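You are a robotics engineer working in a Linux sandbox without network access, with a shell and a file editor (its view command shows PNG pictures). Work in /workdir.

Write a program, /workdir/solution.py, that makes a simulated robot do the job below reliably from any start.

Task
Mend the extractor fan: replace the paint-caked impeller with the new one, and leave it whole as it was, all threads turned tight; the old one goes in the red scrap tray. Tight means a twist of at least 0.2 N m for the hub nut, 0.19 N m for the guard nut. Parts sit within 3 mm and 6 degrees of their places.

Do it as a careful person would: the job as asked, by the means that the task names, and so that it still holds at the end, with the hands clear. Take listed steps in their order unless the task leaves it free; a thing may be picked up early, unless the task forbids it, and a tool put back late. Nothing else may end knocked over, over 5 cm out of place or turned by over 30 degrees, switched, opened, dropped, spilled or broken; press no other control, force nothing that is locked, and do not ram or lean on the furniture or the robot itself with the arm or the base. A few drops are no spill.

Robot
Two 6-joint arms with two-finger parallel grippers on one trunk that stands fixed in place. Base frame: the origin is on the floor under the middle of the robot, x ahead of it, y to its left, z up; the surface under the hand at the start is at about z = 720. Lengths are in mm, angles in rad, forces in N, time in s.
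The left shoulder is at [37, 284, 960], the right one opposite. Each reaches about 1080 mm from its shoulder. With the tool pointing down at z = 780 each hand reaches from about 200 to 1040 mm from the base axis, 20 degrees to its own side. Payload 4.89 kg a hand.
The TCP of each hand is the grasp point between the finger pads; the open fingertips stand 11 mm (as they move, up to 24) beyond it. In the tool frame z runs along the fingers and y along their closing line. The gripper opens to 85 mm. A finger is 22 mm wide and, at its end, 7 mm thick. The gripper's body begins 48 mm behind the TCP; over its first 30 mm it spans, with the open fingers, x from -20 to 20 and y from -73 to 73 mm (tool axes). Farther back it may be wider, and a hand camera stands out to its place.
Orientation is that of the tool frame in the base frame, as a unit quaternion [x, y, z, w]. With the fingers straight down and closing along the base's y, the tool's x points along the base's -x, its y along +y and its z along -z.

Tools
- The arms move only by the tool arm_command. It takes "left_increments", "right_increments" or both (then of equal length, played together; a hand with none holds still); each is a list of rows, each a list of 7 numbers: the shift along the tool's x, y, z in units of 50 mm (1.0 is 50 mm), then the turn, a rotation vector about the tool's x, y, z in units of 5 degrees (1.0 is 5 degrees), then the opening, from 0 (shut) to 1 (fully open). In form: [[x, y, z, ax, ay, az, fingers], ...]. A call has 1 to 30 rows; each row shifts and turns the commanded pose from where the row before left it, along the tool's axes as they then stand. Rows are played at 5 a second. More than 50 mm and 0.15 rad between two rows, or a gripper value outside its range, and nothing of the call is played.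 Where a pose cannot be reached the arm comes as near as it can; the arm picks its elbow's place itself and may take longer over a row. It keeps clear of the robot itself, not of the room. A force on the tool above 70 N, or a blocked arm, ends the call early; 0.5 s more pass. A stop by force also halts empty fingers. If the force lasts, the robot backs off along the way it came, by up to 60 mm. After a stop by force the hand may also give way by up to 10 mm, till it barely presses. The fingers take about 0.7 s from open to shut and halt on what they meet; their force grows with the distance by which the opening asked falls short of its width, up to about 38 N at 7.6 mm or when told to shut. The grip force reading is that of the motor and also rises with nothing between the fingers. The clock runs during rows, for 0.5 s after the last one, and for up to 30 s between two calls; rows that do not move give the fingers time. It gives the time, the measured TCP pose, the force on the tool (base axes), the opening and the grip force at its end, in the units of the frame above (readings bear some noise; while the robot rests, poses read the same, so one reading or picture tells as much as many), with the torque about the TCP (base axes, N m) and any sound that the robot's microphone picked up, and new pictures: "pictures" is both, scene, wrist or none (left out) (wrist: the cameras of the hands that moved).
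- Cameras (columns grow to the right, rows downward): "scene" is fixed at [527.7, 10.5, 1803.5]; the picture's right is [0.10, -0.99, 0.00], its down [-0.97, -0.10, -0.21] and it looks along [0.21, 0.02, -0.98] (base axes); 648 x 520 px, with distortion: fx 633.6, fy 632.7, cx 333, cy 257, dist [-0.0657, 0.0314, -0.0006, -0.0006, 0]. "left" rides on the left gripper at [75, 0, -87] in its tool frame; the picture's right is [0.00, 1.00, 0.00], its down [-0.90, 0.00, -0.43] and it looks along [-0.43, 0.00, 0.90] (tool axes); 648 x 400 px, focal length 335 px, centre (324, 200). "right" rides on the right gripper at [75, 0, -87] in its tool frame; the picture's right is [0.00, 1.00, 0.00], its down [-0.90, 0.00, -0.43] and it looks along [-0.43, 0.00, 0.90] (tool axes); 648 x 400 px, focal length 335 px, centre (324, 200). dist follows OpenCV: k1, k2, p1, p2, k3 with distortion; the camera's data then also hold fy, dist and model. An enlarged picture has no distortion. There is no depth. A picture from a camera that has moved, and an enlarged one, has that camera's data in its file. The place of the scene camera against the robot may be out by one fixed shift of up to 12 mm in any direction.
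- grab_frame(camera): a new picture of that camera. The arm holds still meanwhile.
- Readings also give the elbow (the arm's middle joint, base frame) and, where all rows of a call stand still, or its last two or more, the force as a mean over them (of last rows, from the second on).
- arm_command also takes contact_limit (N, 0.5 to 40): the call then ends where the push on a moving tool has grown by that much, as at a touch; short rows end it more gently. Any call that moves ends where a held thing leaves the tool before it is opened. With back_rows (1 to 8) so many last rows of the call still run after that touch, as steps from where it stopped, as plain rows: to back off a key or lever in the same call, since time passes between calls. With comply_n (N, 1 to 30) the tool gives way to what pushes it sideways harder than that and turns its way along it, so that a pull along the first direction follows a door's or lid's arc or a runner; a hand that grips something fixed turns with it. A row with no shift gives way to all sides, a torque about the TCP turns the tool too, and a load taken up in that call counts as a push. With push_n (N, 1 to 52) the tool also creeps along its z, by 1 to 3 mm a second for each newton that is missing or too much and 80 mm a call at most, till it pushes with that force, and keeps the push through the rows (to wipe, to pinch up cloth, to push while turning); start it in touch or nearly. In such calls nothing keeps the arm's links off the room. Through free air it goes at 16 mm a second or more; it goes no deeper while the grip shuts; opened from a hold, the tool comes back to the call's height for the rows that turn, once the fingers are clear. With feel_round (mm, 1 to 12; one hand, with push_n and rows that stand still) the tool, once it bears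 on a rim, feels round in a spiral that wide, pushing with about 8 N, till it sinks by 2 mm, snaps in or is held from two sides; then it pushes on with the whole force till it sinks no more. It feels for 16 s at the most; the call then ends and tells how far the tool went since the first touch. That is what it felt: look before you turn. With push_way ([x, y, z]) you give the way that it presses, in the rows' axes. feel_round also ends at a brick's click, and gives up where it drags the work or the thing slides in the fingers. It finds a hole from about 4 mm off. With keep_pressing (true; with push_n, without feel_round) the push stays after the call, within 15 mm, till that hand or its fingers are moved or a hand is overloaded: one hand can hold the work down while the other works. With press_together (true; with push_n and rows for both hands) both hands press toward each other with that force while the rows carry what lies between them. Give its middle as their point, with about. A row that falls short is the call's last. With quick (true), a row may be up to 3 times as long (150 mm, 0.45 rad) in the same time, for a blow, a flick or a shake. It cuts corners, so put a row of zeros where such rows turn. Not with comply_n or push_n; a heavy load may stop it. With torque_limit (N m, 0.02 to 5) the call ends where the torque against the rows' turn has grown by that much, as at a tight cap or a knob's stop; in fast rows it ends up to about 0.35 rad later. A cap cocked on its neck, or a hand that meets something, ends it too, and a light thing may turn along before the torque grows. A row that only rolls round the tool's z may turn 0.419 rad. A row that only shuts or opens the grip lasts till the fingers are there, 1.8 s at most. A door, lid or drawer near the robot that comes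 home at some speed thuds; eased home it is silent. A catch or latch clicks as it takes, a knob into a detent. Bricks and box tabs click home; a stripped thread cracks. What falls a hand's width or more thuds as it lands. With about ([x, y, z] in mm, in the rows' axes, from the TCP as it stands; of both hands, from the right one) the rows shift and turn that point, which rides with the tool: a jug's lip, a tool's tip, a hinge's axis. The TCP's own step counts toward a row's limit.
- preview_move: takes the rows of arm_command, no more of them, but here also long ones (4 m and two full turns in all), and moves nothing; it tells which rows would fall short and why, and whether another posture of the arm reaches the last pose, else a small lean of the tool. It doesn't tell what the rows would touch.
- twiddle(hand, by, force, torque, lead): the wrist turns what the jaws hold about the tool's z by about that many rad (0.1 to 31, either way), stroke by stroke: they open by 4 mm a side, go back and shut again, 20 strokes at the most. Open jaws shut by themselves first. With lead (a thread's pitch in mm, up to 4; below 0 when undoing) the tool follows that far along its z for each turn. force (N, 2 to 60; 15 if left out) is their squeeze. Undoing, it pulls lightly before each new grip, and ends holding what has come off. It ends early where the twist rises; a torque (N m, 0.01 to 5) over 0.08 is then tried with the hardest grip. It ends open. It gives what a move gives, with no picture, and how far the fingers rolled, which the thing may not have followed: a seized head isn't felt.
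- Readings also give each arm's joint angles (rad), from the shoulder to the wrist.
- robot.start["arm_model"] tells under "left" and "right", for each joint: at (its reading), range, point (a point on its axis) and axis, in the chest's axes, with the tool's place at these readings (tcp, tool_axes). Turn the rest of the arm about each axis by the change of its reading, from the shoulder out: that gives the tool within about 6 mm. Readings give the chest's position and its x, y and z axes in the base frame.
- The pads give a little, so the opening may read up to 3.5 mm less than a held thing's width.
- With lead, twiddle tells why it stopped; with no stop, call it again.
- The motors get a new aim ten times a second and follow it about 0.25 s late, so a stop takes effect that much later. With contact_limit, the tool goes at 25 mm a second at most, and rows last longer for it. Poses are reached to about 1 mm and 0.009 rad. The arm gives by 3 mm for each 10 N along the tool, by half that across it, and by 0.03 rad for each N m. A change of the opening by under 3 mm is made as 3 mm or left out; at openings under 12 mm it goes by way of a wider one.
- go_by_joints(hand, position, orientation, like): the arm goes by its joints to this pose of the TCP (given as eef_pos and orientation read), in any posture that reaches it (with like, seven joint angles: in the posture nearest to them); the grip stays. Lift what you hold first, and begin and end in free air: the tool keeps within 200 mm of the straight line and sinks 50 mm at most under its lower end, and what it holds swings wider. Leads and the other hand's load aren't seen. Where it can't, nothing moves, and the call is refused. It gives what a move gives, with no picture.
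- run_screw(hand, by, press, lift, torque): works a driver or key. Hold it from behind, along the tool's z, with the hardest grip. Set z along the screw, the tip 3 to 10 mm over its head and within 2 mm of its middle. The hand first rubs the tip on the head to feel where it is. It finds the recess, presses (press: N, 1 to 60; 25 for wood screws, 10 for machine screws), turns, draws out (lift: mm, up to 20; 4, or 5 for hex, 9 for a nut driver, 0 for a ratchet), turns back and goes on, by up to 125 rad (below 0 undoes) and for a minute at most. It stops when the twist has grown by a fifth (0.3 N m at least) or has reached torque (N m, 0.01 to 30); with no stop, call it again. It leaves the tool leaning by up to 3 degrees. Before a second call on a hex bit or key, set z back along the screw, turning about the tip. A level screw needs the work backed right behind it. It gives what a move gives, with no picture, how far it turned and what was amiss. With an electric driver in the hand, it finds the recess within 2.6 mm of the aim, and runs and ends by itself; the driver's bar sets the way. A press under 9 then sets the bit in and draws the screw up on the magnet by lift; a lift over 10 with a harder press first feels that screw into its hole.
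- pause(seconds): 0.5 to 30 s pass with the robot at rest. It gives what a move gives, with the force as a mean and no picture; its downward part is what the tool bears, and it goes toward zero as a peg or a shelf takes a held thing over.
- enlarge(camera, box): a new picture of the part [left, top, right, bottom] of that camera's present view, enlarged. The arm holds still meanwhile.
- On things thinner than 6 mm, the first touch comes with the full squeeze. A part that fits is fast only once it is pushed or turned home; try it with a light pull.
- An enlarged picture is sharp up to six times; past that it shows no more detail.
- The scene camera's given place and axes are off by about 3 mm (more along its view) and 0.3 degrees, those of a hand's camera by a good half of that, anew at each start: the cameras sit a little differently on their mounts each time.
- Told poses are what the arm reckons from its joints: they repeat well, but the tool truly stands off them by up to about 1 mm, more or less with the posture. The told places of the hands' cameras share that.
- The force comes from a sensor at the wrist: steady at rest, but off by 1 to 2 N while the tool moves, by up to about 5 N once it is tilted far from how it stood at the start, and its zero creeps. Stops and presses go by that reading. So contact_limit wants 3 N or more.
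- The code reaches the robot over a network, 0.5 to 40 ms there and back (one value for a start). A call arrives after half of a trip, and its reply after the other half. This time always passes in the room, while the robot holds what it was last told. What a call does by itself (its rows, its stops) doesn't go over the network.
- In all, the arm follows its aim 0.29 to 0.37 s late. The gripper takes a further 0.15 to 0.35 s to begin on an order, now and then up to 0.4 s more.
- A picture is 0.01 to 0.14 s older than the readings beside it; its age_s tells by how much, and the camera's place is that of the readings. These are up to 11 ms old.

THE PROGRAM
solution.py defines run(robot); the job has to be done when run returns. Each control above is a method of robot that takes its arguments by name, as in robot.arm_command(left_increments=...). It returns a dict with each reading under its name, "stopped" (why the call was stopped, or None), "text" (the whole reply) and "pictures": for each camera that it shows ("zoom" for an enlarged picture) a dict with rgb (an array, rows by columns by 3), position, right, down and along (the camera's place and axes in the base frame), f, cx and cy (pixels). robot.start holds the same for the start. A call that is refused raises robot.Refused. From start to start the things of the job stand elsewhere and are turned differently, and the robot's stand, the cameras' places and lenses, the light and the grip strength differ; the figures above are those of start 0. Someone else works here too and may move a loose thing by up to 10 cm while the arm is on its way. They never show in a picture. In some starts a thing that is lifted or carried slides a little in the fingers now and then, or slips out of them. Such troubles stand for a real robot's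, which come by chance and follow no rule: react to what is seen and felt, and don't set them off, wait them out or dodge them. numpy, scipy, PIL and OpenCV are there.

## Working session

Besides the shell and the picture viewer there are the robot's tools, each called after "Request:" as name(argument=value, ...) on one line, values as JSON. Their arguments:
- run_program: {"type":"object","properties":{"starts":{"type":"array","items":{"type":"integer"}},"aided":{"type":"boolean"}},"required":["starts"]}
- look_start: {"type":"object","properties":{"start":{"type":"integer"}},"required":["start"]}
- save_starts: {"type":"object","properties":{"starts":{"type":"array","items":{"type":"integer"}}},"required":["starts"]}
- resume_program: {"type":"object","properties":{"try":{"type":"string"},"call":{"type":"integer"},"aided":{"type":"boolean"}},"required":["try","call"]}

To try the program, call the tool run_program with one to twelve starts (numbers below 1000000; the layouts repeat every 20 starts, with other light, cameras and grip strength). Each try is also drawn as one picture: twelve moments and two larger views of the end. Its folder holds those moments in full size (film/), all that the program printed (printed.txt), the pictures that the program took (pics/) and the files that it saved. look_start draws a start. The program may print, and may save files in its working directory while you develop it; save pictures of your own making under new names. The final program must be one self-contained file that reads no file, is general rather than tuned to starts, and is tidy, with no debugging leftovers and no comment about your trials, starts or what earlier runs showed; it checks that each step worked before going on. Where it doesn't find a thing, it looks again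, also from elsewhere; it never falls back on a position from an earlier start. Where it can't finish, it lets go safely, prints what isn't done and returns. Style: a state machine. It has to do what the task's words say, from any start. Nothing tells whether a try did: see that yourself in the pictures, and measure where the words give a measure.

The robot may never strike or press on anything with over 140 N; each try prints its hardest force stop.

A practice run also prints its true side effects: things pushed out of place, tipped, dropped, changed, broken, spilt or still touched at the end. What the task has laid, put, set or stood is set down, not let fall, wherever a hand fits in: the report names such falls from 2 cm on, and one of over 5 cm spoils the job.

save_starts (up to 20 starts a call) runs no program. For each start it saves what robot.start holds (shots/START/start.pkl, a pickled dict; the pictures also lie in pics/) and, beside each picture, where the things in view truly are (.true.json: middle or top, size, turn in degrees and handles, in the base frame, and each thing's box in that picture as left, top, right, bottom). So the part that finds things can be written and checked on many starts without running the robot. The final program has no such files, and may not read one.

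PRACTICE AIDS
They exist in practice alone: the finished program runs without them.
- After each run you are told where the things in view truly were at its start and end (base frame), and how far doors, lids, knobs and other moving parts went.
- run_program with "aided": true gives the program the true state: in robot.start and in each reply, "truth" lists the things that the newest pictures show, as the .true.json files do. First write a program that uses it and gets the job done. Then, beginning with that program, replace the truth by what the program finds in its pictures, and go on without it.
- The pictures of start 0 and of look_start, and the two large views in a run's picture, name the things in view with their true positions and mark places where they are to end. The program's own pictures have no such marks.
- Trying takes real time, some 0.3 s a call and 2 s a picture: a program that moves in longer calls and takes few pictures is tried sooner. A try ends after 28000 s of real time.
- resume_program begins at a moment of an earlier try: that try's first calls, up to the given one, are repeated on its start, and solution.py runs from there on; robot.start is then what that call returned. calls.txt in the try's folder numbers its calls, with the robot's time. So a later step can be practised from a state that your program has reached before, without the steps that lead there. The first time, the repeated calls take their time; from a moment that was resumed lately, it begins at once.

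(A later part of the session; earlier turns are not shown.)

```bash
cd /workdir && cat src/e_job.py
```

```text
# ---------------------------------------------------------------------------------------------
# The job. The right arm works on the fan. The left arm, leaning so that its elbow stays under
# the shelf, ferries the impellers between the right arm and the far end of the bench.
# ---------------------------------------------------------------------------------------------

# Where looking begins: for the fan from the robot, for the other things from the fan.
WORK_AREA = shift(820, -120, 728) @ turn(z=-90)
SPARES_AREA, TRAY_AREA = shift(-140, 330), shift(60, 320)
LOOKOUTS = [(0, 0), (-40, 40), (0, -130), (0, 130), (-130, 0), (110, 0), (-130, -150), (-130, 150)]
BACKDROP = 190.0        # What shows farther behind the fan is a picture on the leaflet.

# How a fallen impeller may lean: on the housing, in it, or on the tray's rim.
LEANING = [shift(z=height) @ turn(z=way) @ turn(y=lean)
           for height, lean, ways in ((45, 45, (150, 180, 210)), (55, 22, range(0, 360, 45)),
                                      (22, 22, range(0, 360, 45))) for way in ways]

# The room that the hands have.
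LEFT_HOME = shift(490, 420, 900)        # from the robot
RIGHT_HOME = shift(-300, -400, 220)     # from the fan
VIEWING_ROOM = {"left": [(-330, -30, 0), (-100, 350, 175)],     # corners, from the fan
                "right": [(-480, -400, 0), (100, 180, 400)]}
REACH = 860.0
WALL_BOUND = -435.0     # Farther right of the fan the right forearm would meet the wall.
SIDE_BOUND = 150.0      # Farther left of the robot the right hand would meet the waiting left one.
LEFT_SWAY = 20.0        # Farther off its stance the left forearm would meet shelf or bench.
HAND_RADIUS, HAND_DEPTH, CLEARANCE, STAND_OFF = 85.0, 25.0, 10.0, 55.0

PROBES = [(0, 0), (1.2, 0), (-1.2, 0), (0, 1.2), (0, -1.2), (0, 0)]     # round a stud or shaft
PITCH = 1.0
BEARING, TIGHT = 0.12, 0.33     # N m
ATTEMPTS = 10


class Workshop:
    """What the robot knows of the things on the bench, and how it handles them."""

    def __init__(self, robot):
        self.right = Arm(robot, "right", DOWN, 0)
        self.left = Arm(robot, "left", turn(z=-145) @ turn(y=42) @ DOWN, 11)
        self.housing = Part("housing", [CLOSED_FAN], RING_TOP + TAB_TOP + NUT_TOP)
        self.tray = Part("scrap tray", [TRAY], TRAY_TOP, red=True)
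        self.guard = Part("guard", [GUARD], BOSS_TOP, width=40, depth=9.4, seat=shift(z=RING_TOP),
                          peg=STUD_TOP, spot=(0, -290), seated=True)
        self.guard_nuts = [
            Part(f"{name} guard nut", GUARD_NUT, NUT_TOP, red=False, width=26, depth=9.8,
                 seat=shift(x, 0, RING_TOP + TAB_TOP), peg=STUD_TOP, spot=spot, seated=True)
            for name, x, spot in (("first", -STUD_SPAN, (-270, -215)),
                                  ("second", STUD_SPAN, (-270, -330)))]
        self.hub_nut = Part("hub nut", HUB_NUT, NUT_TOP, red=True, width=26, depth=10.5,
                            seat=shift(z=MOTOR_TOP + HUB_TOP), peg=SHAFT_TOP, spot=(-270, -100),
                            seated=True)
        self.old, self.new = (
            Part(f"{name} impeller", [IMPELLER], HUB_TOP, width=38, depth=9.5,
                 seat=shift(z=MOTOR_TOP), peg=SHAFT_TOP, spot=(-260, 60), seated=name == "old")
            for name in ("old", "new"))
        self.nuts = [*self.guard_nuts, self.hub_nut]
        self.parts = [self.housing, self.tray, self.guard, self.old, self.new, *self.nuts]
        self.bench = shift(*place(WORK_AREA))

    # Moving about

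    def others(self, part):
        return [other for other in self.parts if other is not part and other.pose is not None]

    def room(self, pose, part):
        """The distance from a place to the nearest thing other than part."""
        return min(apart(pose, other.pose) - other.shape.radius for other in self.others(part))

    def safe(self, arm, tool):
        """The tool's pose, raised as far as hand and load need to clear all that stands near."""
        radius = max(HAND_RADIUS, arm.load.shape.radius if arm.load else 0)
        tops = [other.height for other in self.others(arm.load)
                if apart(other.pose, tool) < radius + other.shape.radius]
        hang = -place(arm.stance @ arm.held)[2] if arm.load else HAND_DEPTH
        floor = max(tops + [place(self.bench)[2]]) + CLEARANCE + hang
        return shift(z=max(floor - place(tool)[2], 0)) @ tool

    def travel(self, arm, goal):
        """Go over whatever is in the way to above a goal; a load is carried as low as can be."""
        if arm is self.right:
            if not place(self.bench)[1] + WALL_BOUND < place(goal)[1] < SIDE_BOUND:
                raise OutOfReach("the right arm has no room there")
            if abs(arm.roll) > 120 or tilt(arm.aim @ DOWN) > 20:
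                raised = self.safe(arm, arm.aim)
                arm.move(raised, shift(*place(raised)) @ turn(z=arm.yaw) @ DOWN)
                arm.roll_to(0)
        goal = self.safe(arm, goal)
        for _ in range(2):
            way = [self.safe(arm, shift(z=-500 if arm.load else 0) @ pose)
                   for pose in line(arm.aim, goal, 30)]
            heights = maximum_filter1d([place(pose)[2] for pose in way], 3 if arm.load else 1)
            way = [shift(z=z - place(pose)[2]) @ pose for z, pose in zip(heights, way)]
            arm.move(self.safe(arm, arm.aim), *way, goal)
            arm.aim = arm.pose
            if np.linalg.norm(place(arm.pose) - place(goal)) < 5:
                return
        raise OutOfReach(f"the {arm.side} arm fell short of its goal")

    def go_home(self, arm):
        if apart(arm.aim, arm.home) > 10:
            self.travel(arm, arm.home)

    def viewpoint(self, arm, near, height):
        """A pose of the hand from which its camera overlooks a place."""
        ahead = unit((arm.stance @ arm.mount)[:3, 2] * [1, 1, 0])
        spot = place(near) - 0.35 * height * ahead + [0, 0, height]
        spot = np.clip(spot, *apply(self.bench, VIEWING_ROOM[arm.side]))
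        out = (spot - arm.base) * [1, 1, 0]
        spot -= unit(out) * max(np.linalg.norm(out) - REACH, 0)
        return shift(*spot) @ arm.stance

    # Seeing

    def is_twin(self, part, pose):
        """Whether what shows at a pose is another part of the same kind."""
        return any(other.width == part.width and apart(other.pose, pose) < 0.8 * part.width
                   for other in self.others(part))

    def recognise(self, view, part, near, radius):
        """Take the part's pose from a view; tells whether it shows within radius of a pose."""
        found = [(*search(view, shape, rough, 6)[0], shape) for shape in part.postures
                 for score, rough in search(view, shape, near, radius) if score > 0.3]
        for score, pose, shape in sorted(found, key=lambda candidate: -candidate[0]):
            if score < 0.45:
                break
            pose, share = fit([view], shape, pose, FREE if part.width else ROUGH, (4, 2, 1))
            red = view.is_red(apply(pose, shape.edges[:, :3] * [0.85, 0.85, 1]))
            printed = place(pose)[0] > place(self.bench)[0] + BACKDROP
            mistaken = printed or self.is_twin(part, pose) or part.red not in (None, red)
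            if share > AGREEMENT and not mistaken:
                part.pose = pose if part.width else level(pose)
                return True
        return False

    def rests(self, part, spot):
        """How a part may lie near a spot: on the bench, on the housing, or leaning on a rim."""
        poses = [shift(z=-4 if part.width else 0)]
        if part.width and apart(spot, self.housing.pose) < 200:
            poses += [shift(z=place(part.seat)[2]), shift(z=STUD_TOP)]
        if part in (self.old, self.new):
            poses += LEANING
        return [shift(*place(spot)) @ pose @ turn(z=heading(spot)) for pose in poses]

    def find(self, arm, part, near=None):
        """Look for a part round its last known place, from one viewpoint after another."""
        last, near = part.pose, level(part.pose if near is None else near)
        for lookout in LOOKOUTS:
            spot = shift(*lookout, place(self.bench)[2] - place(near)[2]) @ near
            with suppress(OutOfReach):
                self.travel(arm, self.viewpoint(arm, spot, 170 + part.shape.radius))
                arm.open(85)
                view = arm.look()
                for rest in self.rests(part, spot):
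                    if self.recognise(view, part, rest, 130 + part.shape.radius / 2):
                        if not part.width or self.measure(arm, part):
                            return
        part.pose = last
        raise Setback(f"the {part.name} is nowhere to be seen")

    def measure(self, arm, part):
        """Take a part's exact pose from two close views; tells whether it was still there."""
        over = self.safe(arm, self.grasp(arm, part) @ shift(z=-STAND_OFF))
        aside = shift(0, 60, -25)
        if arm is self.right:
            aside = turn(z=80 if self.grip_yaw(arm, part) > 0 else -80)
        arm.open(part.width + 20)
        self.travel(arm, over @ aside)
        views = [arm.look(part)]
        arm.move(over)
        views.append(arm.look(part))
        shapes = part.postures[:1] if part.seated else part.postures
        near = level(part.pose) if part in self.nuts else part.pose
        found = identify(views, shapes, near, part.top)
        if not found or self.is_twin(part, found[1]):
            return False
        part.posture, part.pose = found
        if tilt(part.pose) < (6 if part in self.nuts else 2.5):     # Too slight to tell from level.
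            part.pose = level(part.pose @ shift(z=part.top)) @ shift(z=-part.top)
        return True

    def follow_housing(self):
        """Note any small move of the housing; tells whether it shows about where it was."""
        pose, share = fit([self.right.look()], BASE_PLATE, self.housing.pose, FLAT)
        if share > AGREEMENT and stray(BASE_PLATE, pose, self.housing.pose) > 1.8:
            self.housing.pose = pose
        return share > AGREEMENT

    def visit_housing(self):
        """Clear the way for the right arm, and make sure of the housing and what sits in it."""
        self.go_home(self.left)
        for _ in range(2):
            self.travel(self.right, shift(*apply(self.housing.pose, [0, 0, 165])) @ DOWN)
            if self.follow_housing():
                break
            self.find(self.right, self.housing)
            self.housing.pose[2, 3] = place(self.bench)[2]
        for part in self.parts:
            part.pose = self.seat(part) if part.seated else part.pose

    def seat(self, part):
        return self.housing.pose @ part.seat

    def check_seated(self, part):
        part.seated = True
        if not self.measure(self.right, part):
            raise Setback(f"the {part.name} does not show in its place")
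        error = inv(self.seat(part)) @ part.pose
        askew = abs(wrap(heading(error), part.shape.period)) if part.shape.period else 0
        if np.linalg.norm(place(error)) > 3 or tilt(error) > 3 or askew > 3.5:
            raise Setback(f"the {part.name} does not sit right")

    # Taking and putting

    def grip_yaw(self, arm, part):
        """How to turn the hand: the guard's tabs in view, or else the fingers clear of things."""
        if part is self.guard:
            return wrap(heading(part.pose) + 90, 180)
        if arm is self.left or apart(part.pose, self.housing.pose) < STUD_SPAN + 5:
            return 0

        def finger_room(yaw):
            hand = shift(*place(part.pose)) @ turn(z=yaw)
            fingers = [hand @ shift(y=side * (part.width / 2 + 20)) for side in (1, -1)]
            return min(15, *(self.room(finger, part) for finger in fingers))

        if part.posture == ON_SIDE:
            return max(wrap(heading(part.pose) + np.array([0, 90]), 180), key=finger_room)
        return max((0, 45, -45, 85), key=finger_room)

    def grasp(self, arm, part):
        middle = part.pose @ shift(z=part.top - part.depth)
        if arm is self.left and tilt(middle) > LEFT_SWAY:
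            lean = rotvec(inv(level(middle)) @ middle)
            middle = level(middle) @ turn(*LEFT_SWAY * unit(lean))
        yaw = self.grip_yaw(arm, part) - heading(middle)
        return middle @ turn(z=yaw) @ arm.stance @ shift(arm.heel, 0, -finger_reach(part.width))

    def pick(self, arm, part):
        """Find a part and grip it where it is; a nut that has tumbled is stood up first."""
        for _ in range(5):
            if not self.measure(arm, part):
                self.find(arm, part)
            self.grip(arm, part)
            if part.posture == UPRIGHT:
                return
            self.put_aside(arm)
            self.tip_over(part)
        raise Setback(f"the {part.name} does not stand upright")

    def grip(self, arm, part):
        blocked = arm.move(self.grasp(arm, part), pace=4, contact_limit=TOUCH)
        pose, share = fit([arm.look(part)], part.shape, part.pose, SNUG)
        if blocked or share < 0.5 or apart(pose, part.pose) > 2.5:
            raise Setback(f"the fingers did not get round the {part.name}")
        arm.shut_on(part)
        if part in self.nuts and part.posture == UPRIGHT and self.room(part.pose, part) > 50:
            self.regrip(part, arm.roll - 90)
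        part.pose, _ = fit([arm.look(part)], part.shape, part.pose, SNUG)
        arm.held = inv(arm.pose) @ part.pose

    def is_fast(self, arm):
        """Whether the load resists a light pull, twice over; if not, it is left a little raised."""
        return all(arm.rise(8, pace=1, contact_limit=TOUCH) for _ in range(2))

    def lift(self, arm):
        part = arm.load
        if arm.move(self.safe(arm, shift(z=5) @ arm.aim), pace=5, contact_limit=2 * TOUCH):
            raise Setback(f"the {part.name} caught on something")
        part.seated = False

    def holding_at(self, arm, where, yaw=0.0):
        """The pose of the hand that holds its load at a place."""
        tool = turn(z=yaw) @ arm.stance
        return shift(*place(where) - place(tool @ arm.held)) @ tool

    def lower(self, arm, where, slack):
        """Lower the load until it bears; tells whether that was within slack above a place."""
        part = arm.load
        for limit in (TOUCH, 2 * TOUCH):
            arm.rise(place(where)[2] - place(part.pose)[2] - 12, pace=2, contact_limit=limit)
            if place(part.pose)[2] < place(where)[2] + slack:
                return True
        return False

    def release(self, arm):
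        arm.open(max(arm.gap + 20, 45))
        arm.move(arm.aim @ shift(z=-30))

    def put_aside(self, arm):
        part = arm.load
        self.lift(arm)
        spots = [self.bench @ shift(*part.spot) @ shift(*offset)
                 for offset in ((0, 0), (-70, 0), (0, -70), (-70, -70), (70, -70))]
        spot = max(spots, key=lambda pose: min(self.room(pose, part) - part.shape.radius, 40))
        yaw = wrap(-heading(arm.stance @ arm.held), 180) if part.posture == ON_SIDE else 0
        self.travel(arm, self.holding_at(arm, spot, yaw))
        self.lower(arm, spot, 4)
        self.release(arm)

    def tip_over(self, nut):
        """Give a nut that lies put aside a quarter turn towards the robot.

        The fingers come in leaning and take it by its upper far corner, so that they stay
        clear of the bench both before and after the turn.
        """
        arm, foot = self.right, shift(*place(nut.pose))
        body = apply(inv(foot) @ nut.pose, nut.shape.edges[:, :3])
        near_side, height = body[:, 0].min(), body[:, 2].max()
        grasp = (foot @ shift(near_side + 7.5, 0, 11.5) @ turn(y=60) @ DOWN
                 @ shift(z=-finger_reach(nut.width)))
        arm.move(shift(z=40) @ grasp)
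        if arm.move(grasp, pace=4, contact_limit=TOUCH):
            raise Setback(f"the fingers did not get round the {nut.name}")
        arm.shut_on(nut)
        hand = inv(foot @ shift(z=height / 2)) @ arm.aim
        arm.move(*(foot @ shift(z=25) @ turn(y=-angle) @ hand for angle in range(0, 91, 6)))
        arm.rise(-25, pace=2, contact_limit=TOUCH)
        self.release(arm)
        nut.pose = foot

    def bring_to_seat(self, part):
        """Carry the part over its seat, and see that neither it nor the housing has moved."""
        arm = self.right
        self.lift(arm)
        self.travel(arm, self.holding_at(arm, self.seat(part)))
        if not self.follow_housing():
            raise Setback("the housing has moved")
        view, expected = arm.look(part), arm.pose @ arm.held
        pose, share = fit([view], part.shape, expected, SNUG)
        if share < 0.5 or stray(part.shape, pose, expected) > 1.0:
            raise Setback(f"the {part.name} slid in the fingers")

    def line_up(self, part, yaw, probe):
        """Hold the part just over its stud or shaft."""
        entry = shift(*probe, part.peg + 4 - place(part.seat)[2]) @ self.seat(part)
        self.right.settle(self.holding_at(self.right, entry, yaw))

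    # Threads

    def regrip(self, nut, end):
        """Let go, roll towards end by whole flats and grip again; gives the torque's zero."""
        arm = self.right
        nut.pose = shift(*place(arm.pose)[:2], place(nut.pose)[2])
        arm.open(nut.width + 13)
        arm.move(shift(*place(self.grasp(arm, nut))) @ turn(z=arm.yaw) @ DOWN)
        arm.twist(45 * np.trunc(1.02 * (end - arm.roll) / 45))
        zero = arm.torque
        arm.shut_on(nut)
        return zero

    def unscrew(self, nut):
        for _ in range(13):
            if not self.is_fast(self.right):
                return
            self.regrip(nut, STROKE_END)
            self.right.roll_to(-STROKE_END, PITCH, comply_n=YIELD)
        raise Setback(f"the {nut.name} does not come off")

    def start_thread(self, nut):
        arm = self.right
        self.bring_to_seat(nut)
        arm.held[:2, 3] = 0     # Grips from two sides have centred the nut.
        for probe in PROBES:
            arm.roll_to(-STROKE_END)
            self.line_up(nut, arm.yaw, probe)
            if not arm.rise(-9, pace=1.4, contact_limit=TOUCH):
                raise Setback(f"the {nut.name} does not meet its thread")
            arm.roll_to(STROKE_END, PITCH, push_n=5, comply_n=YIELD)
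            if self.is_fast(arm):
                return
            self.lift(arm)
        raise Setback(f"the {nut.name} does not catch its thread")

    def screw_home(self, nut):
        for _ in range(10):
            self.regrip(nut, -STROKE_END)
            bears = self.right.roll_to(STROKE_END, PITCH, comply_n=YIELD, torque_limit=BEARING)
            if bears and self.tighten(nut):
                return
        raise Setback(f"the {nut.name} does not get tight")

    def tighten(self, nut):
        """Turn a nut that bears in small steps; tells whether the twist came up to TIGHT."""
        arm, twists = self.right, [0, 0]
        zero = self.regrip(nut, -STROKE_END)
        for _ in range(18):
            arm.twist(4)
            twists.append(arm.torque - zero)
            if np.mean(twists[-3:]) > TIGHT:
                print(f"The {nut.name} is tightened to {np.mean(twists[-3:]):.2f} N m.")
                return True
        return False


class Repair(Workshop):
    """The state machine. Each state starts and ends with empty hands, so it can be entered anew."""

    def states(self):
        first, second = self.guard_nuts
        return [
            ("draw back the left arm", self.draw_back),
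            ("find the fan", self.survey_fan),
            ("find the new impeller", self.survey_spares),
            ("take off the first guard nut", partial(self.take_off_nut, first)),
            ("take off the second guard nut", partial(self.take_off_nut, second)),
            ("take off the guard", self.take_off_guard),
            ("take off the hub nut", partial(self.take_off_nut, self.hub_nut)),
            ("take off the old impeller", self.take_off_impeller),
            ("put the old impeller in the scrap tray", self.scrap_old_impeller),
            ("fetch the new impeller", self.fetch_new_impeller),
            ("put on the new impeller", partial(self.put_on, self.new)),
            ("tighten the hub nut", partial(self.put_on_nut, self.hub_nut)),
            ("put on the guard", partial(self.put_on, self.guard)),
            ("tighten the first guard nut", partial(self.put_on_nut, first)),
            ("tighten the second guard nut", partial(self.put_on_nut, second)),
            ("take the hands away", self.clear_hands),
        ]

    def run(self, refusal):
        states, setbacks = self.states(), 0
        while states and setbacks < ATTEMPTS:
            name, step = states[0]
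            try:
                step()
                states, setbacks = states[1:], 0
            except (Setback, refusal) as reason:
                print(f"While trying to {name}: {reason}.")
                setbacks += 1
                self.recover(refusal)
        if states:
            with suppress(Setback, refusal):
                self.clear_hands()
                states = states[:-1]
        if states:
            print("Not done: " + ", ".join(name for name, _ in states) + ".")
        else:
            print("The fan is mended.")

    def recover(self, refusal):
        """Get both hands empty and off the work: a loose load is put aside, a fast one let go."""
        for arm in (self.right, self.left):
            for _ in range(3):
                with suppress(Setback, refusal):
                    part = arm.load
                    if part and not (apart(part.pose, self.seat(part)) < 5 and self.is_fast(arm)):
                        self.put_aside(arm)
                    elif apart(arm.aim, arm.home) > 10:
                        self.release(arm)
                    break

    def draw_back(self):
        arm = self.left
        arm.home = LEFT_HOME @ arm.stance
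        arm.move(shift(450, 180, place(arm.aim)[2]) @ DOWN, arm.home)

    def survey_fan(self):
        """Find the fan, feel its height, and set the right camera true by views from all round."""
        arm, housing = self.right, self.housing
        self.find(arm, housing, WORK_AREA)
        boss = shift(*apply(housing.pose, [0, 0, RING_TOP + BOSS_TOP + finger_reach(0)])) @ DOWN
        arm.open(0)
        self.travel(arm, shift(z=25) @ boss)
        if not arm.rise(-45, pace=2, contact_limit=TOUCH):
            raise Setback("the guard was not felt")
        guess = shift(z=place(arm.pose)[2] - place(boss)[2]) @ housing.pose
        arm.rise(40)
        arm.open(85)
        views = []
        for along, roll in ((0, -135), (60, -45), (-60, 45), (0, 135)):
            arm.move(shift(*apply(guess, [along, 0, 170]) - place(arm.aim)) @ arm.aim)
            arm.roll_to(roll)
            views.append(arm.look())
        housing.pose = self.true_camera(arm, views, guess, (5, 5, 0.3, 0.01, 0.01, 3))
        housing.postures = [BASE_PLATE]
        self.bench = shift(*place(housing.pose))
        arm.home = self.bench @ RIGHT_HOME @ DOWN

    def true_camera(self, arm, views, guess, slack):
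        trim, pose, share = calibrate(views, CLOSED_FAN, guess, slack)
        if share < AGREEMENT:
            raise Setback(f"the {arm.side} camera's views of the fan disagree")
        arm.mount = trim @ arm.mount
        return pose

    def survey_spares(self):
        """Set the left camera true on the fan, and see that the new impeller is at hand."""
        self.go_home(self.right)
        views = []
        for spot in ((-200, 30, 175), (-130, 50, 175)):
            self.travel(self.left, self.bench @ shift(*spot) @ self.left.stance)
            views.append(self.left.look())
        self.true_camera(self.left, views, self.housing.pose, (0.3, 0.3, 0.3, 0.01, 0.01, 0.05))
        self.find(self.left, self.new, self.bench @ SPARES_AREA)

    def take_off_nut(self, nut):
        self.visit_housing()
        self.pick(self.right, nut)
        self.unscrew(nut)
        self.put_aside(self.right)

    def take_off_guard(self):
        self.visit_housing()
        self.pick(self.right, self.guard)
        self.put_aside(self.right)

    def take_off_impeller(self):
        self.visit_housing()
        self.pick(self.right, self.old)
        if self.old.seated:
            self.new.seat = self.old.seat @ turn(z=heading(inv(self.housing.pose) @ self.old.pose))
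        self.put_aside(self.right)

    def scrap_old_impeller(self):
        arm, tray = self.left, self.tray
        self.go_home(self.right)
        self.find(arm, tray, self.bench @ TRAY_AREA)
        self.pick(arm, self.old)
        self.lift(arm)
        self.travel(arm, self.holding_at(arm, tray.pose))
        if not self.recognise(arm.look(), tray, tray.pose, 110):
            raise Setback("the scrap tray has moved")
        self.travel(arm, self.holding_at(arm, tray.pose))
        if not self.lower(arm, tray.pose @ shift(z=TRAY_FLOOR), 8):
            raise Setback("the old impeller does not go down into the tray")
        self.release(arm)
        if not self.measure(arm, self.old) or apart(self.old.pose, tray.pose) > 25:
            raise Setback("the old impeller does not show in the tray")

    def fetch_new_impeller(self):
        self.pick(self.left, self.new)
        self.put_aside(self.left)

    def put_on(self, part):
        arm = self.right
        self.visit_housing()
        self.pick(arm, part)
        self.bring_to_seat(part)
        yaw = wrap(heading(self.seat(part)) - heading(arm.stance @ arm.held), part.shape.period)
        for probe in PROBES:
            self.line_up(part, yaw, probe)
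            if self.lower(arm, self.seat(part), 1.5):
                break
        else:
            raise Setback(f"the {part.name} does not go on")
        self.release(arm)
        self.check_seated(part)

    def put_on_nut(self, nut):
        arm = self.right
        self.visit_housing()
        self.pick(arm, nut)
        self.unscrew(nut)       # Only after a setback can it be on its thread.
        self.start_thread(nut)
        self.screw_home(nut)
        self.release(arm)
        self.check_seated(nut)

    def clear_hands(self):
        self.go_home(self.right)
        self.go_home(self.left)


def run(robot):
    Repair(robot).run(robot.Refused)
```

```bash
cd /workdir && cat src/d_arm.py
```

```text
# ---------------------------------------------------------------------------------------------
# Parts and arms.
# ---------------------------------------------------------------------------------------------

DOWN = turn(y=180)
STROKE_END = 157.5
TOUCH, YIELD = 4.0, 1.0     # N


class Setback(Exception):
    """A step went wrong in a way that a fresh attempt may mend."""


class OutOfReach(Setback):
    """An arm can't get to a pose, or mustn't."""


@dataclass(eq=False)
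class Part:
    name: str
    postures: list              # the shapes that it may show, the proper one first
    top: float
    red: bool = None
    width: float = 0.0          # between the fingers
    depth: float = 0.0          # of the fingertips under its top
    seat: np.ndarray = None     # its place in the housing
    peg: float = 0.0            # top of the stud or shaft that it goes over, in the housing
    spot: tuple = None          # where it is put aside, from the fan
    seated: bool = False
    pose: np.ndarray = None     # where it was last known to be
    posture: int = 0

    @property
    def shape(self):
        return self.postures[self.posture]

    @property
    def height(self):
        """Of its highest point, over the floor."""
        lean = self.shape.radius * np.sin(np.radians(tilt(self.pose)))
        return place(self.pose)[2] + self.top + lean

    def hull(self, pose):
        """Points of a body that encloses the part."""
        edges = self.shape.edges[:, :3] * [1, 1, 0]
        rim = circle(0.75 * self.shape.radius, 0, 16)[:, :3]
        foot = np.vstack([edges + 3 * unit(edges), rim])
        up = np.array([0, 0, self.top])
        return apply(pose, np.vstack([foot, foot + up / 2, edges / 2 + up]))


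class Arm:
    """An arm with its gripper and its camera.

    stance is the tool's orientation at work, heel how far its lowest point lies off its axis.
    """

    def __init__(self, robot, side, stance, heel):
        self.robot, self.side, self.stance, self.heel = robot, side, stance, heel
        self.reply = start = robot.start
        self.base = np.add(start["chest position"], start["arm_model"][side]["point"][0])
        self.aim = self.home = self.pose
        self.opening = 1.0
        self.mount = inv(self.pose) @ told_camera(start["pictures"][side])
        self.finder = View(start["pictures"][side], np.eye(4), self.gap, self.mount)
        self.load, self.held, self.span = None, None, None

    def reading(self, name):
        return self.reply[f"{self.side}_{name}"]

    @property
    def pose(self):
        pose = shift(*self.reading("eef_pos"))
        pose[:3, :3] = Rotation.from_quat(self.reading("orientation")).as_matrix()
        return pose

    @property
    def gap(self):
        return self.reading("finger_gap")

    @property
    def roll(self):
        return np.degrees(self.reading("joint angles")[-1])

    @property
    def yaw(self):
        return heading(self.aim @ inv(self.stance))

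    @property
    def torque(self):
        return self.reading("wrist_torque")[2]

    def pause(self):
        self.reply = self.robot.pause(seconds=0.5)

    def play(self, poses, **options):
        """Go through poses, one to a row; tells whether a limit in options ended the move."""
        poses = [self.aim] + [shift(*place(pose).round(1) - place(pose)) @ pose for pose in poses]
        steps = [inv(a) @ b for a, b in zip(poses, poses[1:])]
        rows = [[*(place(step) / 50).tolist(), *(rotvec(step) / 5).tolist(), float(self.opening)]
                for step in steps]
        for first in range(0, len(rows), 30):
            self.reply = self.robot.arm_command(
                **{f"{self.side}_increments": rows[first:first + 30]}, pictures="none", **options)
            if self.reply["stopped"]:
                break
        stopped = self.reply["stopped"]
        self.aim = self.pose if stopped or "comply_n" in options else poses[-1]
        if self.load:
            self.check_load(stopped)
        if stopped and not any(option.endswith("limit") for option in options):
            raise Setback(f"the {self.side} arm was {stopped}")
        return bool(stopped)

    def check_load(self, stopped):
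        part = self.load
        part.pose = self.pose @ self.held
        if stopped and "left the tool" in stopped:
            self.pause()
        if self.gap < self.span - 7:
            self.load, part.seated = None, False
            raise Setback(f"the {part.name} slipped out of the fingers")

    def move(self, *goals, pace=40.0, **options):
        """Go through the goals in straight lines, by at most pace in each row."""
        poses = [self.aim]
        for goal in goals:
            poses += line(poses[-1], goal, pace)
        return self.play(poses[1:], **options)

    def rise(self, height, **options):
        return self.move(shift(z=height) @ self.aim, **options)

    def settle(self, goal):
        """Come down on a goal several times, each time with the mean error so far taken out."""
        for count in (2, 3, 4):
            self.move(shift(z=8) @ goal, goal, pace=15)
            error = inv(self.aim) @ self.pose
            self.aim = self.aim @ nudge(np.append(place(error), rotvec(error)) / count)
        self.move(goal)

    def twist(self, angle, lead=0.0, **options):
        """Roll the wrist, clockwise as the tool looks, and advance by lead for each full turn."""
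        angles = np.linspace(0, angle, int(abs(angle) / 23) + 2)[1:]
        poses = [self.aim @ shift(z=lead * a / 360) @ turn(z=a) for a in angles]
        return self.play(poses, **options)

    def roll_to(self, roll, lead=0.0, **options):
        return self.twist(roll - self.roll, lead, **options)

    def open(self, gap, **options):
        self.load, opening = None, min(gap / 85, 1.0)
        if opening != self.opening:
            self.opening = opening
            self.play([self.aim], **options)

    def shut_on(self, part):
        self.open(0, comply_n=YIELD)
        narrowest = NUT_TOP if part.posture == ON_SIDE else part.width
        if not narrowest - 5 < self.gap < part.width + 5:
            raise Setback(f"the fingers missed the {part.name}")
        self.load, self.held, self.span = part, inv(self.pose) @ part.pose, self.gap

    def look(self, part=None):
        """A view from the hand's camera; of a part, enlarged round its last known place."""
        self.pause()
        if part is None:
            picture = self.robot.grab_frame(camera=self.side)["pictures"][self.side]
        else:
            middle = apply(inv(self.pose) @ part.pose, [0, 0, part.top])
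            half = (part.shape.radius + 14) * self.finder.scale(middle) * np.array([1.62, 1])
            size = np.array(self.finder.open.shape[::-1])
            half = np.minimum(half, size / 2)
            centre = np.clip(self.finder.project(middle), half, size - half)
            box = [int(edge) for edge in (*(centre - half), *(centre + half))]
            picture = self.robot.enlarge(camera=self.side, box=box)["pictures"]["zoom"]
        view = View(picture, self.pose, self.gap, self.mount)
        if self.load and self.load is not part:
            view.cover(self.load.hull(self.load.pose))
        return view
```

```bash
cd /workdir && cat src/z_dev.py && ls runs/047_start172 runs/047_start172/film && ls runs/047_start172/pics | tail -30 && sed -n 215,292p runs/047_start172/calls.txt | tr '\n' ';'
```

```text
# ======================= development wrapper =======================
import pickle as _pk, time as _tm, traceback as _tb, sys as _sys, os as _os
np.set_printoptions(suppress=True, precision=2, linewidth=220)
_LOG = open('log.txt', 'w'); _T0 = _tm.time(); _N = [0]; _TRUTH = {}; _CALLS = [0]
_os.makedirs('v', exist_ok=True)
def _log(*a): print(*a, file=_LOG, flush=True)
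def _six(P): return np.r_[place(P), tilt(P), heading(P)]
def _note(r):
    seen = {}
    for o in r.get('truth') or []:
        n = o['name']; k = seen[n] = seen.get(n, -1) + 1
        if 'centre' not in o: continue
        v = (*o['centre'], o.get('yaw'), o.get('tilt'))
        if n == 'guard nut': n += str(k)
        if _TRUTH.get(n) != v: _log('            T', n, v)
        _TRUTH[n] = v
def _caller():
    f = _sys._getframe(2); names = []
    while f and len(names) < 3:
        if f.f_code.co_name not in ('_w', 'move', 'rise', 'twist', '_play', '_look', '<lambda>', '<genexpr>', '<listcomp>'): names.append(f.f_code.co_name)
        f = f.f_back
    return '<'.join(names[:2])
_play0 = Arm.play
def _play(self, steps, **o):
    want = steps[-1]
    try: return _play0(self, steps, **o)
    finally:
        r = self.reply
        _log('  #%d %s %-26s t=%.1f n%d' % (_CALLS[0], self.side[0], _caller(), r['clock'], len(steps)), place(self.pose), 'e', (place(self.pose) - place(want)).round(1),
             rotvec(self.pose @ inv(want)).round(1), 'F', self.reading('contact_force'), 'Tz', self.reading('wrist_torque')[2], 'gap', self.gap, 'j6 %.0f' % self.roll, (r['stopped'] or '')[:90])
        _note(r)
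Arm.play = _play
_vinit = View.__init__
def _vi(self, picture, tool, gap, mount):
    _vinit(self, picture, tool, gap, mount); self.n = _N[0]; _N[0] += 1
    p = {k: v for k, v in picture.items() if k != 'rgb'}; p.update(tool=tool, gap=gap, mount=mount, truth=None)
    _pk.dump(p, open('v/%03d.pkl' % self.n, 'wb')); cv2.imwrite('v/%03d.png' % self.n, np.asarray(picture['rgb'])[:, :, ::-1])
View.__init__ = _vi
def _sname(s): return next(k if v is s else '%s[%d]' % (k, v.index(s)) for k, v in globals().items() if v is s or (k.endswith('_NUT') and s in v))
_fit0, _search0, _cal0 = fit, search, calibrate
def fit(views, shape, guess, slack, *a):
    P, q = _fit0(views, shape, guess, slack, *a)
    _log('      fit', _caller(), _sname(shape), 'v', [v.n for v in views], _six(P), 'd', place(P) - place(guess), 'stray %.2f' % stray(shape, P, guess), 'share %.2f' % q)
    _pk.dump(dict(views=[v.n for v in views], shape=_sname(shape), guess=guess, slack=slack, a=a, pose=P, share=q, who=_caller(), open=[v.open > .5 for v in views] if shape in (BASE_PLATE, TRAY) else None), open('fits.pkl', 'ab'))
    return P, q
def search(view, shape, near, radius, swing=180):
    t = _tm.process_time(); c = _search0(view, shape, near, radius, swing)
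    _log('      search', _sname(shape), 'v', view.n, 'near', place(near), 'best', _six(c[0][1]), np.array([s for s, _ in c]), '%.1fs' % (_tm.process_time() - t)); return c
def calibrate(views, shape, guess, slack):
    T, P, q = _cal0(views, shape, guess, slack); _log('      CALIB', place(T), rotvec(T), _six(P), 'share %.2f' % q); return T, P, q
_states0 = Repair.states
def _states(self):
    def w(name, f):
        def g():
            _log('== STATE', name, 'call', _CALLS[0], 'real %.0f' % (_tm.time() - _T0))
            _pk.dump(_snapshot(self, name), open('v/state_%04d.pkl' % _CALLS[0], 'wb'))
            try: f()
            except Exception as e: _log('!! SETBACK', name, ':', repr(e)); raise
        return name, g
    S = [w(*s) for s in _states0(self)]
    if RESUME:
        name = _restore(self, RESUME); S = S[[n for n, _ in S].index(name):]
    if LAST: S = S[:[n for n, _ in S].index(LAST) + 1]
    return S
Repair.states = _states
def _snapshot(s, name):
    return dict(name=name, calls=_CALLS[0], bench=s.bench.tolist(), arms=[(a.aim.tolist(), a.mount.tolist(), float(a.opening)) for a in (s.right, s.left)],
                parts=[(None if p.pose is None else p.pose.tolist(), None if p.seat is None else p.seat.tolist(), p.seated, p.posture) for p in s.parts])
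def _restore(s, d):
    s.bench = np.array(d['bench']); _CALLS[0] = d['calls']
    for a, (aim, m, o) in zip((s.right, s.left), d['arms']): a.aim, a.mount, a.opening = np.array(aim), np.array(m), o
    for p, (pose, seat, seated, sh) in zip(s.parts, d['parts']):
        p.pose = None if pose is None else np.array(pose); p.seat = p.seat if seat is None else np.array(seat); p.seated = seated; p.posture = sh if isinstance(sh, int) else 0
    s.housing.postures = [BASE_PLATE]; s.left.home = LEFT_HOME @ s.left.stance; s.right.home = s.bench @ RIGHT_HOME @ DOWN
    return d['name']
class _Robot:
    def __init__(s, r):
        s._r = r; s.Refused = r.Refused; s.start = dict(r.start)
        if RESUME:
            s.start['pictures'] = {c: r.grab_frame(camera=c)['pictures'][c] for c in ('left', 'right')}
            s.start.update({k: v for k, v in r.pause(seconds=.5).items() if k != 'pictures'})
            s.start.setdefault('arm_model', {'right': {'point': [[60, -420, 0]]}, 'left': {'point': [[60, 420, 0]]}})
    def __getattr__(s, n):
        f = getattr(s._r, n)
        def g(**k): _CALLS[0] += 1; return f(**k)
        return g
_run0 = run
def run(robot):
    _note(robot.start)
    try: _run0(_Robot(robot))
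    except Exception: _log(_tb.format_exc()); raise
    _log('== END real %.0f' % (_tm.time() - _T0))
RESUME = None
LAST = None

# ---- drop tests (practice only) ----
DROPTEST = None
_ARMED = [None]
_play1 = Arm.play
def _play_drop(self, poses, **o):
    a = _ARMED[0]
    if a and self.load and not o and len(poses) > 4:
        near = [i for i, p in enumerate(poses) if a['lo'] <= apart(p @ self.held, a['centre']) < a['hi'] and (i == 0 or apart(p, poses[i - 1]) > 5)]
        if near:
            k = max(int(a['rng'].choice(near)) - 2, 0); _ARMED[0] = None
            part = self.load; P = [self.aim] + poses[:k + 4]
            steps = [inv(x) @ y for x, y in zip(P, P[1:])]
            rows = [[*(place(s) / 50).tolist(), *(rotvec(s) / 5).tolist(), 0.0 if i < k else (part.width + 12) / 85] for i, s in enumerate(steps)]
            self.reply = self.robot.arm_command(**{self.side + '_increments': rows[:30]}, pictures='none')
            self.aim = self.pose
            self.reply = self.robot.arm_command(**{self.side + '_increments': [[0] * 7]}, pictures='none')
            part.pose = self.pose @ self.held; self.load, part.seated = None, False
            _note(self.reply); _log('   DROP', part.name, 'row', k, 'hand at', place(self.pose) - place(a['centre']))
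            raise Setback('the %s slipped out of the fingers' % part.name)
    return _play1(self, poses, **o)
Arm.play = _play_drop
_states1 = _states0
def _states0(self):
    S = _states1(self)
    if not DROPTEST: return S
    seed = int(_os.getcwd().split('start')[-1]) if 'start' in _os.getcwd() else int(abs(self.right.pose[0, 3]) * 10)
    rng = np.random.default_rng(seed); kind, count = DROPTEST[seed % len(DROPTEST)]
    part, upto, lo, hi = dict(first=(self.guard_nuts[0], 4, 0, 125), second=(self.guard_nuts[1], 5, 0, 125), guard=(self.guard, 6, 0, 190),
                              hub=(self.hub_nut, 7, 0, 110), old=(self.old, 8, 0, 150), tray=(self.old, 8, 0, 150))[kind]
    _log('DROPTEST', kind)
    def test(todo):
        if kind == 'tray':
            arm = self.left; self.go_home(self.right); self.find(arm, self.tray, self.bench @ TRAY_AREA); self.pick(arm, part)
            if todo:
                todo.pop(); self.lift(arm); _ARMED[0] = dict(centre=self.tray.pose, lo=lo, hi=hi, rng=rng); self.travel(arm, self.holding_at(arm, self.tray.pose))
            _ARMED[0] = None; self.put_aside(arm); return
        arm = self.right; self.visit_housing(); self.pick(arm, part)
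        if part in self.nuts: self.unscrew(part)
        if todo:
            todo.pop(); a = dict(centre=self.housing.pose, lo=lo, hi=hi, rng=rng)
            if rng.random() < .5: _ARMED[0] = a
            self.bring_to_seat(part); _ARMED[0] = a
        try: self.put_aside(arm)
        finally: _ARMED[0] = None
    return S[:upto] + [('drop test %d' % i, partial(test, [1])) for i in range(count)] + S[-1:]
runs/047_start172:
calls.txt
film
film.png
pics
printed.txt
solution.py

runs/047_start172/film:
00_0s.png
01_24s.png
02_52s.png
03_88s.png
04_113s.png
05_145s.png
06_182s.png
07_230s.png
08_289s.png
09_399s.png
10_496s.png
11_586s.png
249_zoom.json
249_zoom.png
252_zoom.json
252_zoom.png
255_zoom.json
255_zoom.png
275_zoom.json
275_zoom.png
278_zoom.json
278_zoom.png
281_zoom.json
281_zoom.png
284_zoom.json
284_zoom.png
303_right.json
303_right.png
315_right.json
315_right.png
327_right.json
327_right.png
339_right.json
339_right.png
350_right.json
350_right.png
362_right.json
362_right.png
374_right.json
374_right.png
385_right.json
385_right.png
215 365.5 s arm_command;216 366.6 s pause;217 366.6 s enlarge;218 368.5 s arm_command;219 370.6 s arm_command;220 373.3 s arm_command;221 374.5 s arm_command;222 375.4 s arm_command;223 377.8 s arm_command;224 380.4 s arm_command;225 382.5 s arm_command;226 386.4 s arm_command;227 389.0 s arm_command;228 390.4 s arm_command;229 391.3 s arm_command;230 392.2 s arm_command;231 393.8 s arm_command;232 394.9 s arm_command;233 398.7 s arm_command;234 399.8 s pause;235 399.8 s enlarge;236 402.6 s arm_command;237 403.7 s pause;238 403.7 s enlarge;239 407.6 s arm_command;240 408.6 s pause;241 408.7 s enlarge;242 410.8 s arm_command;243 411.8 s pause;244 411.8 s enlarge;245 413.3 s arm_command;246 414.5 s arm_command;247 417.3 s arm_command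;248 418.6 s arm_command;249 419.4 s arm_command;250 421.7 s arm_command;251 424.3 s arm_command;252 425.8 s arm_command;253 429.6 s arm_command;254 431.3 s arm_command;255 432.3 s pause;256 433.9 s arm_command;257 434.8 s arm_command;258 436.4 s arm_command;259 437.5 s arm_command;260 441.8 s arm_command;261 442.8 s pause;262 442.8 s grab_frame;263 443.7 s arm_command;264 447.5 s arm_command;265 448.6 s arm_command;266 449.8 s arm_command;267 450.7 s arm_command;268 453.3 s arm_command;269 454.8 s arm_command;270 458.4 s arm_command;271 459.7 s arm_command;272 460.7 s pause;273 460.8 s grab_frame;274 462.0 s arm_command;275 465.8 s arm_command;276 466.9 s arm_command;277 468.1 s arm_command;278 469.0 s arm_command;279 471.6 s arm_command;280 473.1 s arm_command;281 476.8 s arm_command;282 478.0 s arm_command;283 479.0 s pause;284 479.1 s grab_frame;285 480.5 s arm_command;286 484.2 s arm_command;287 485.3 s arm_command;288 486.5 s arm_command;289 487.4 s arm_command;290 490.1 s arm_command;291 491.6 s arm_command;292 495.2 s arm_command;
```

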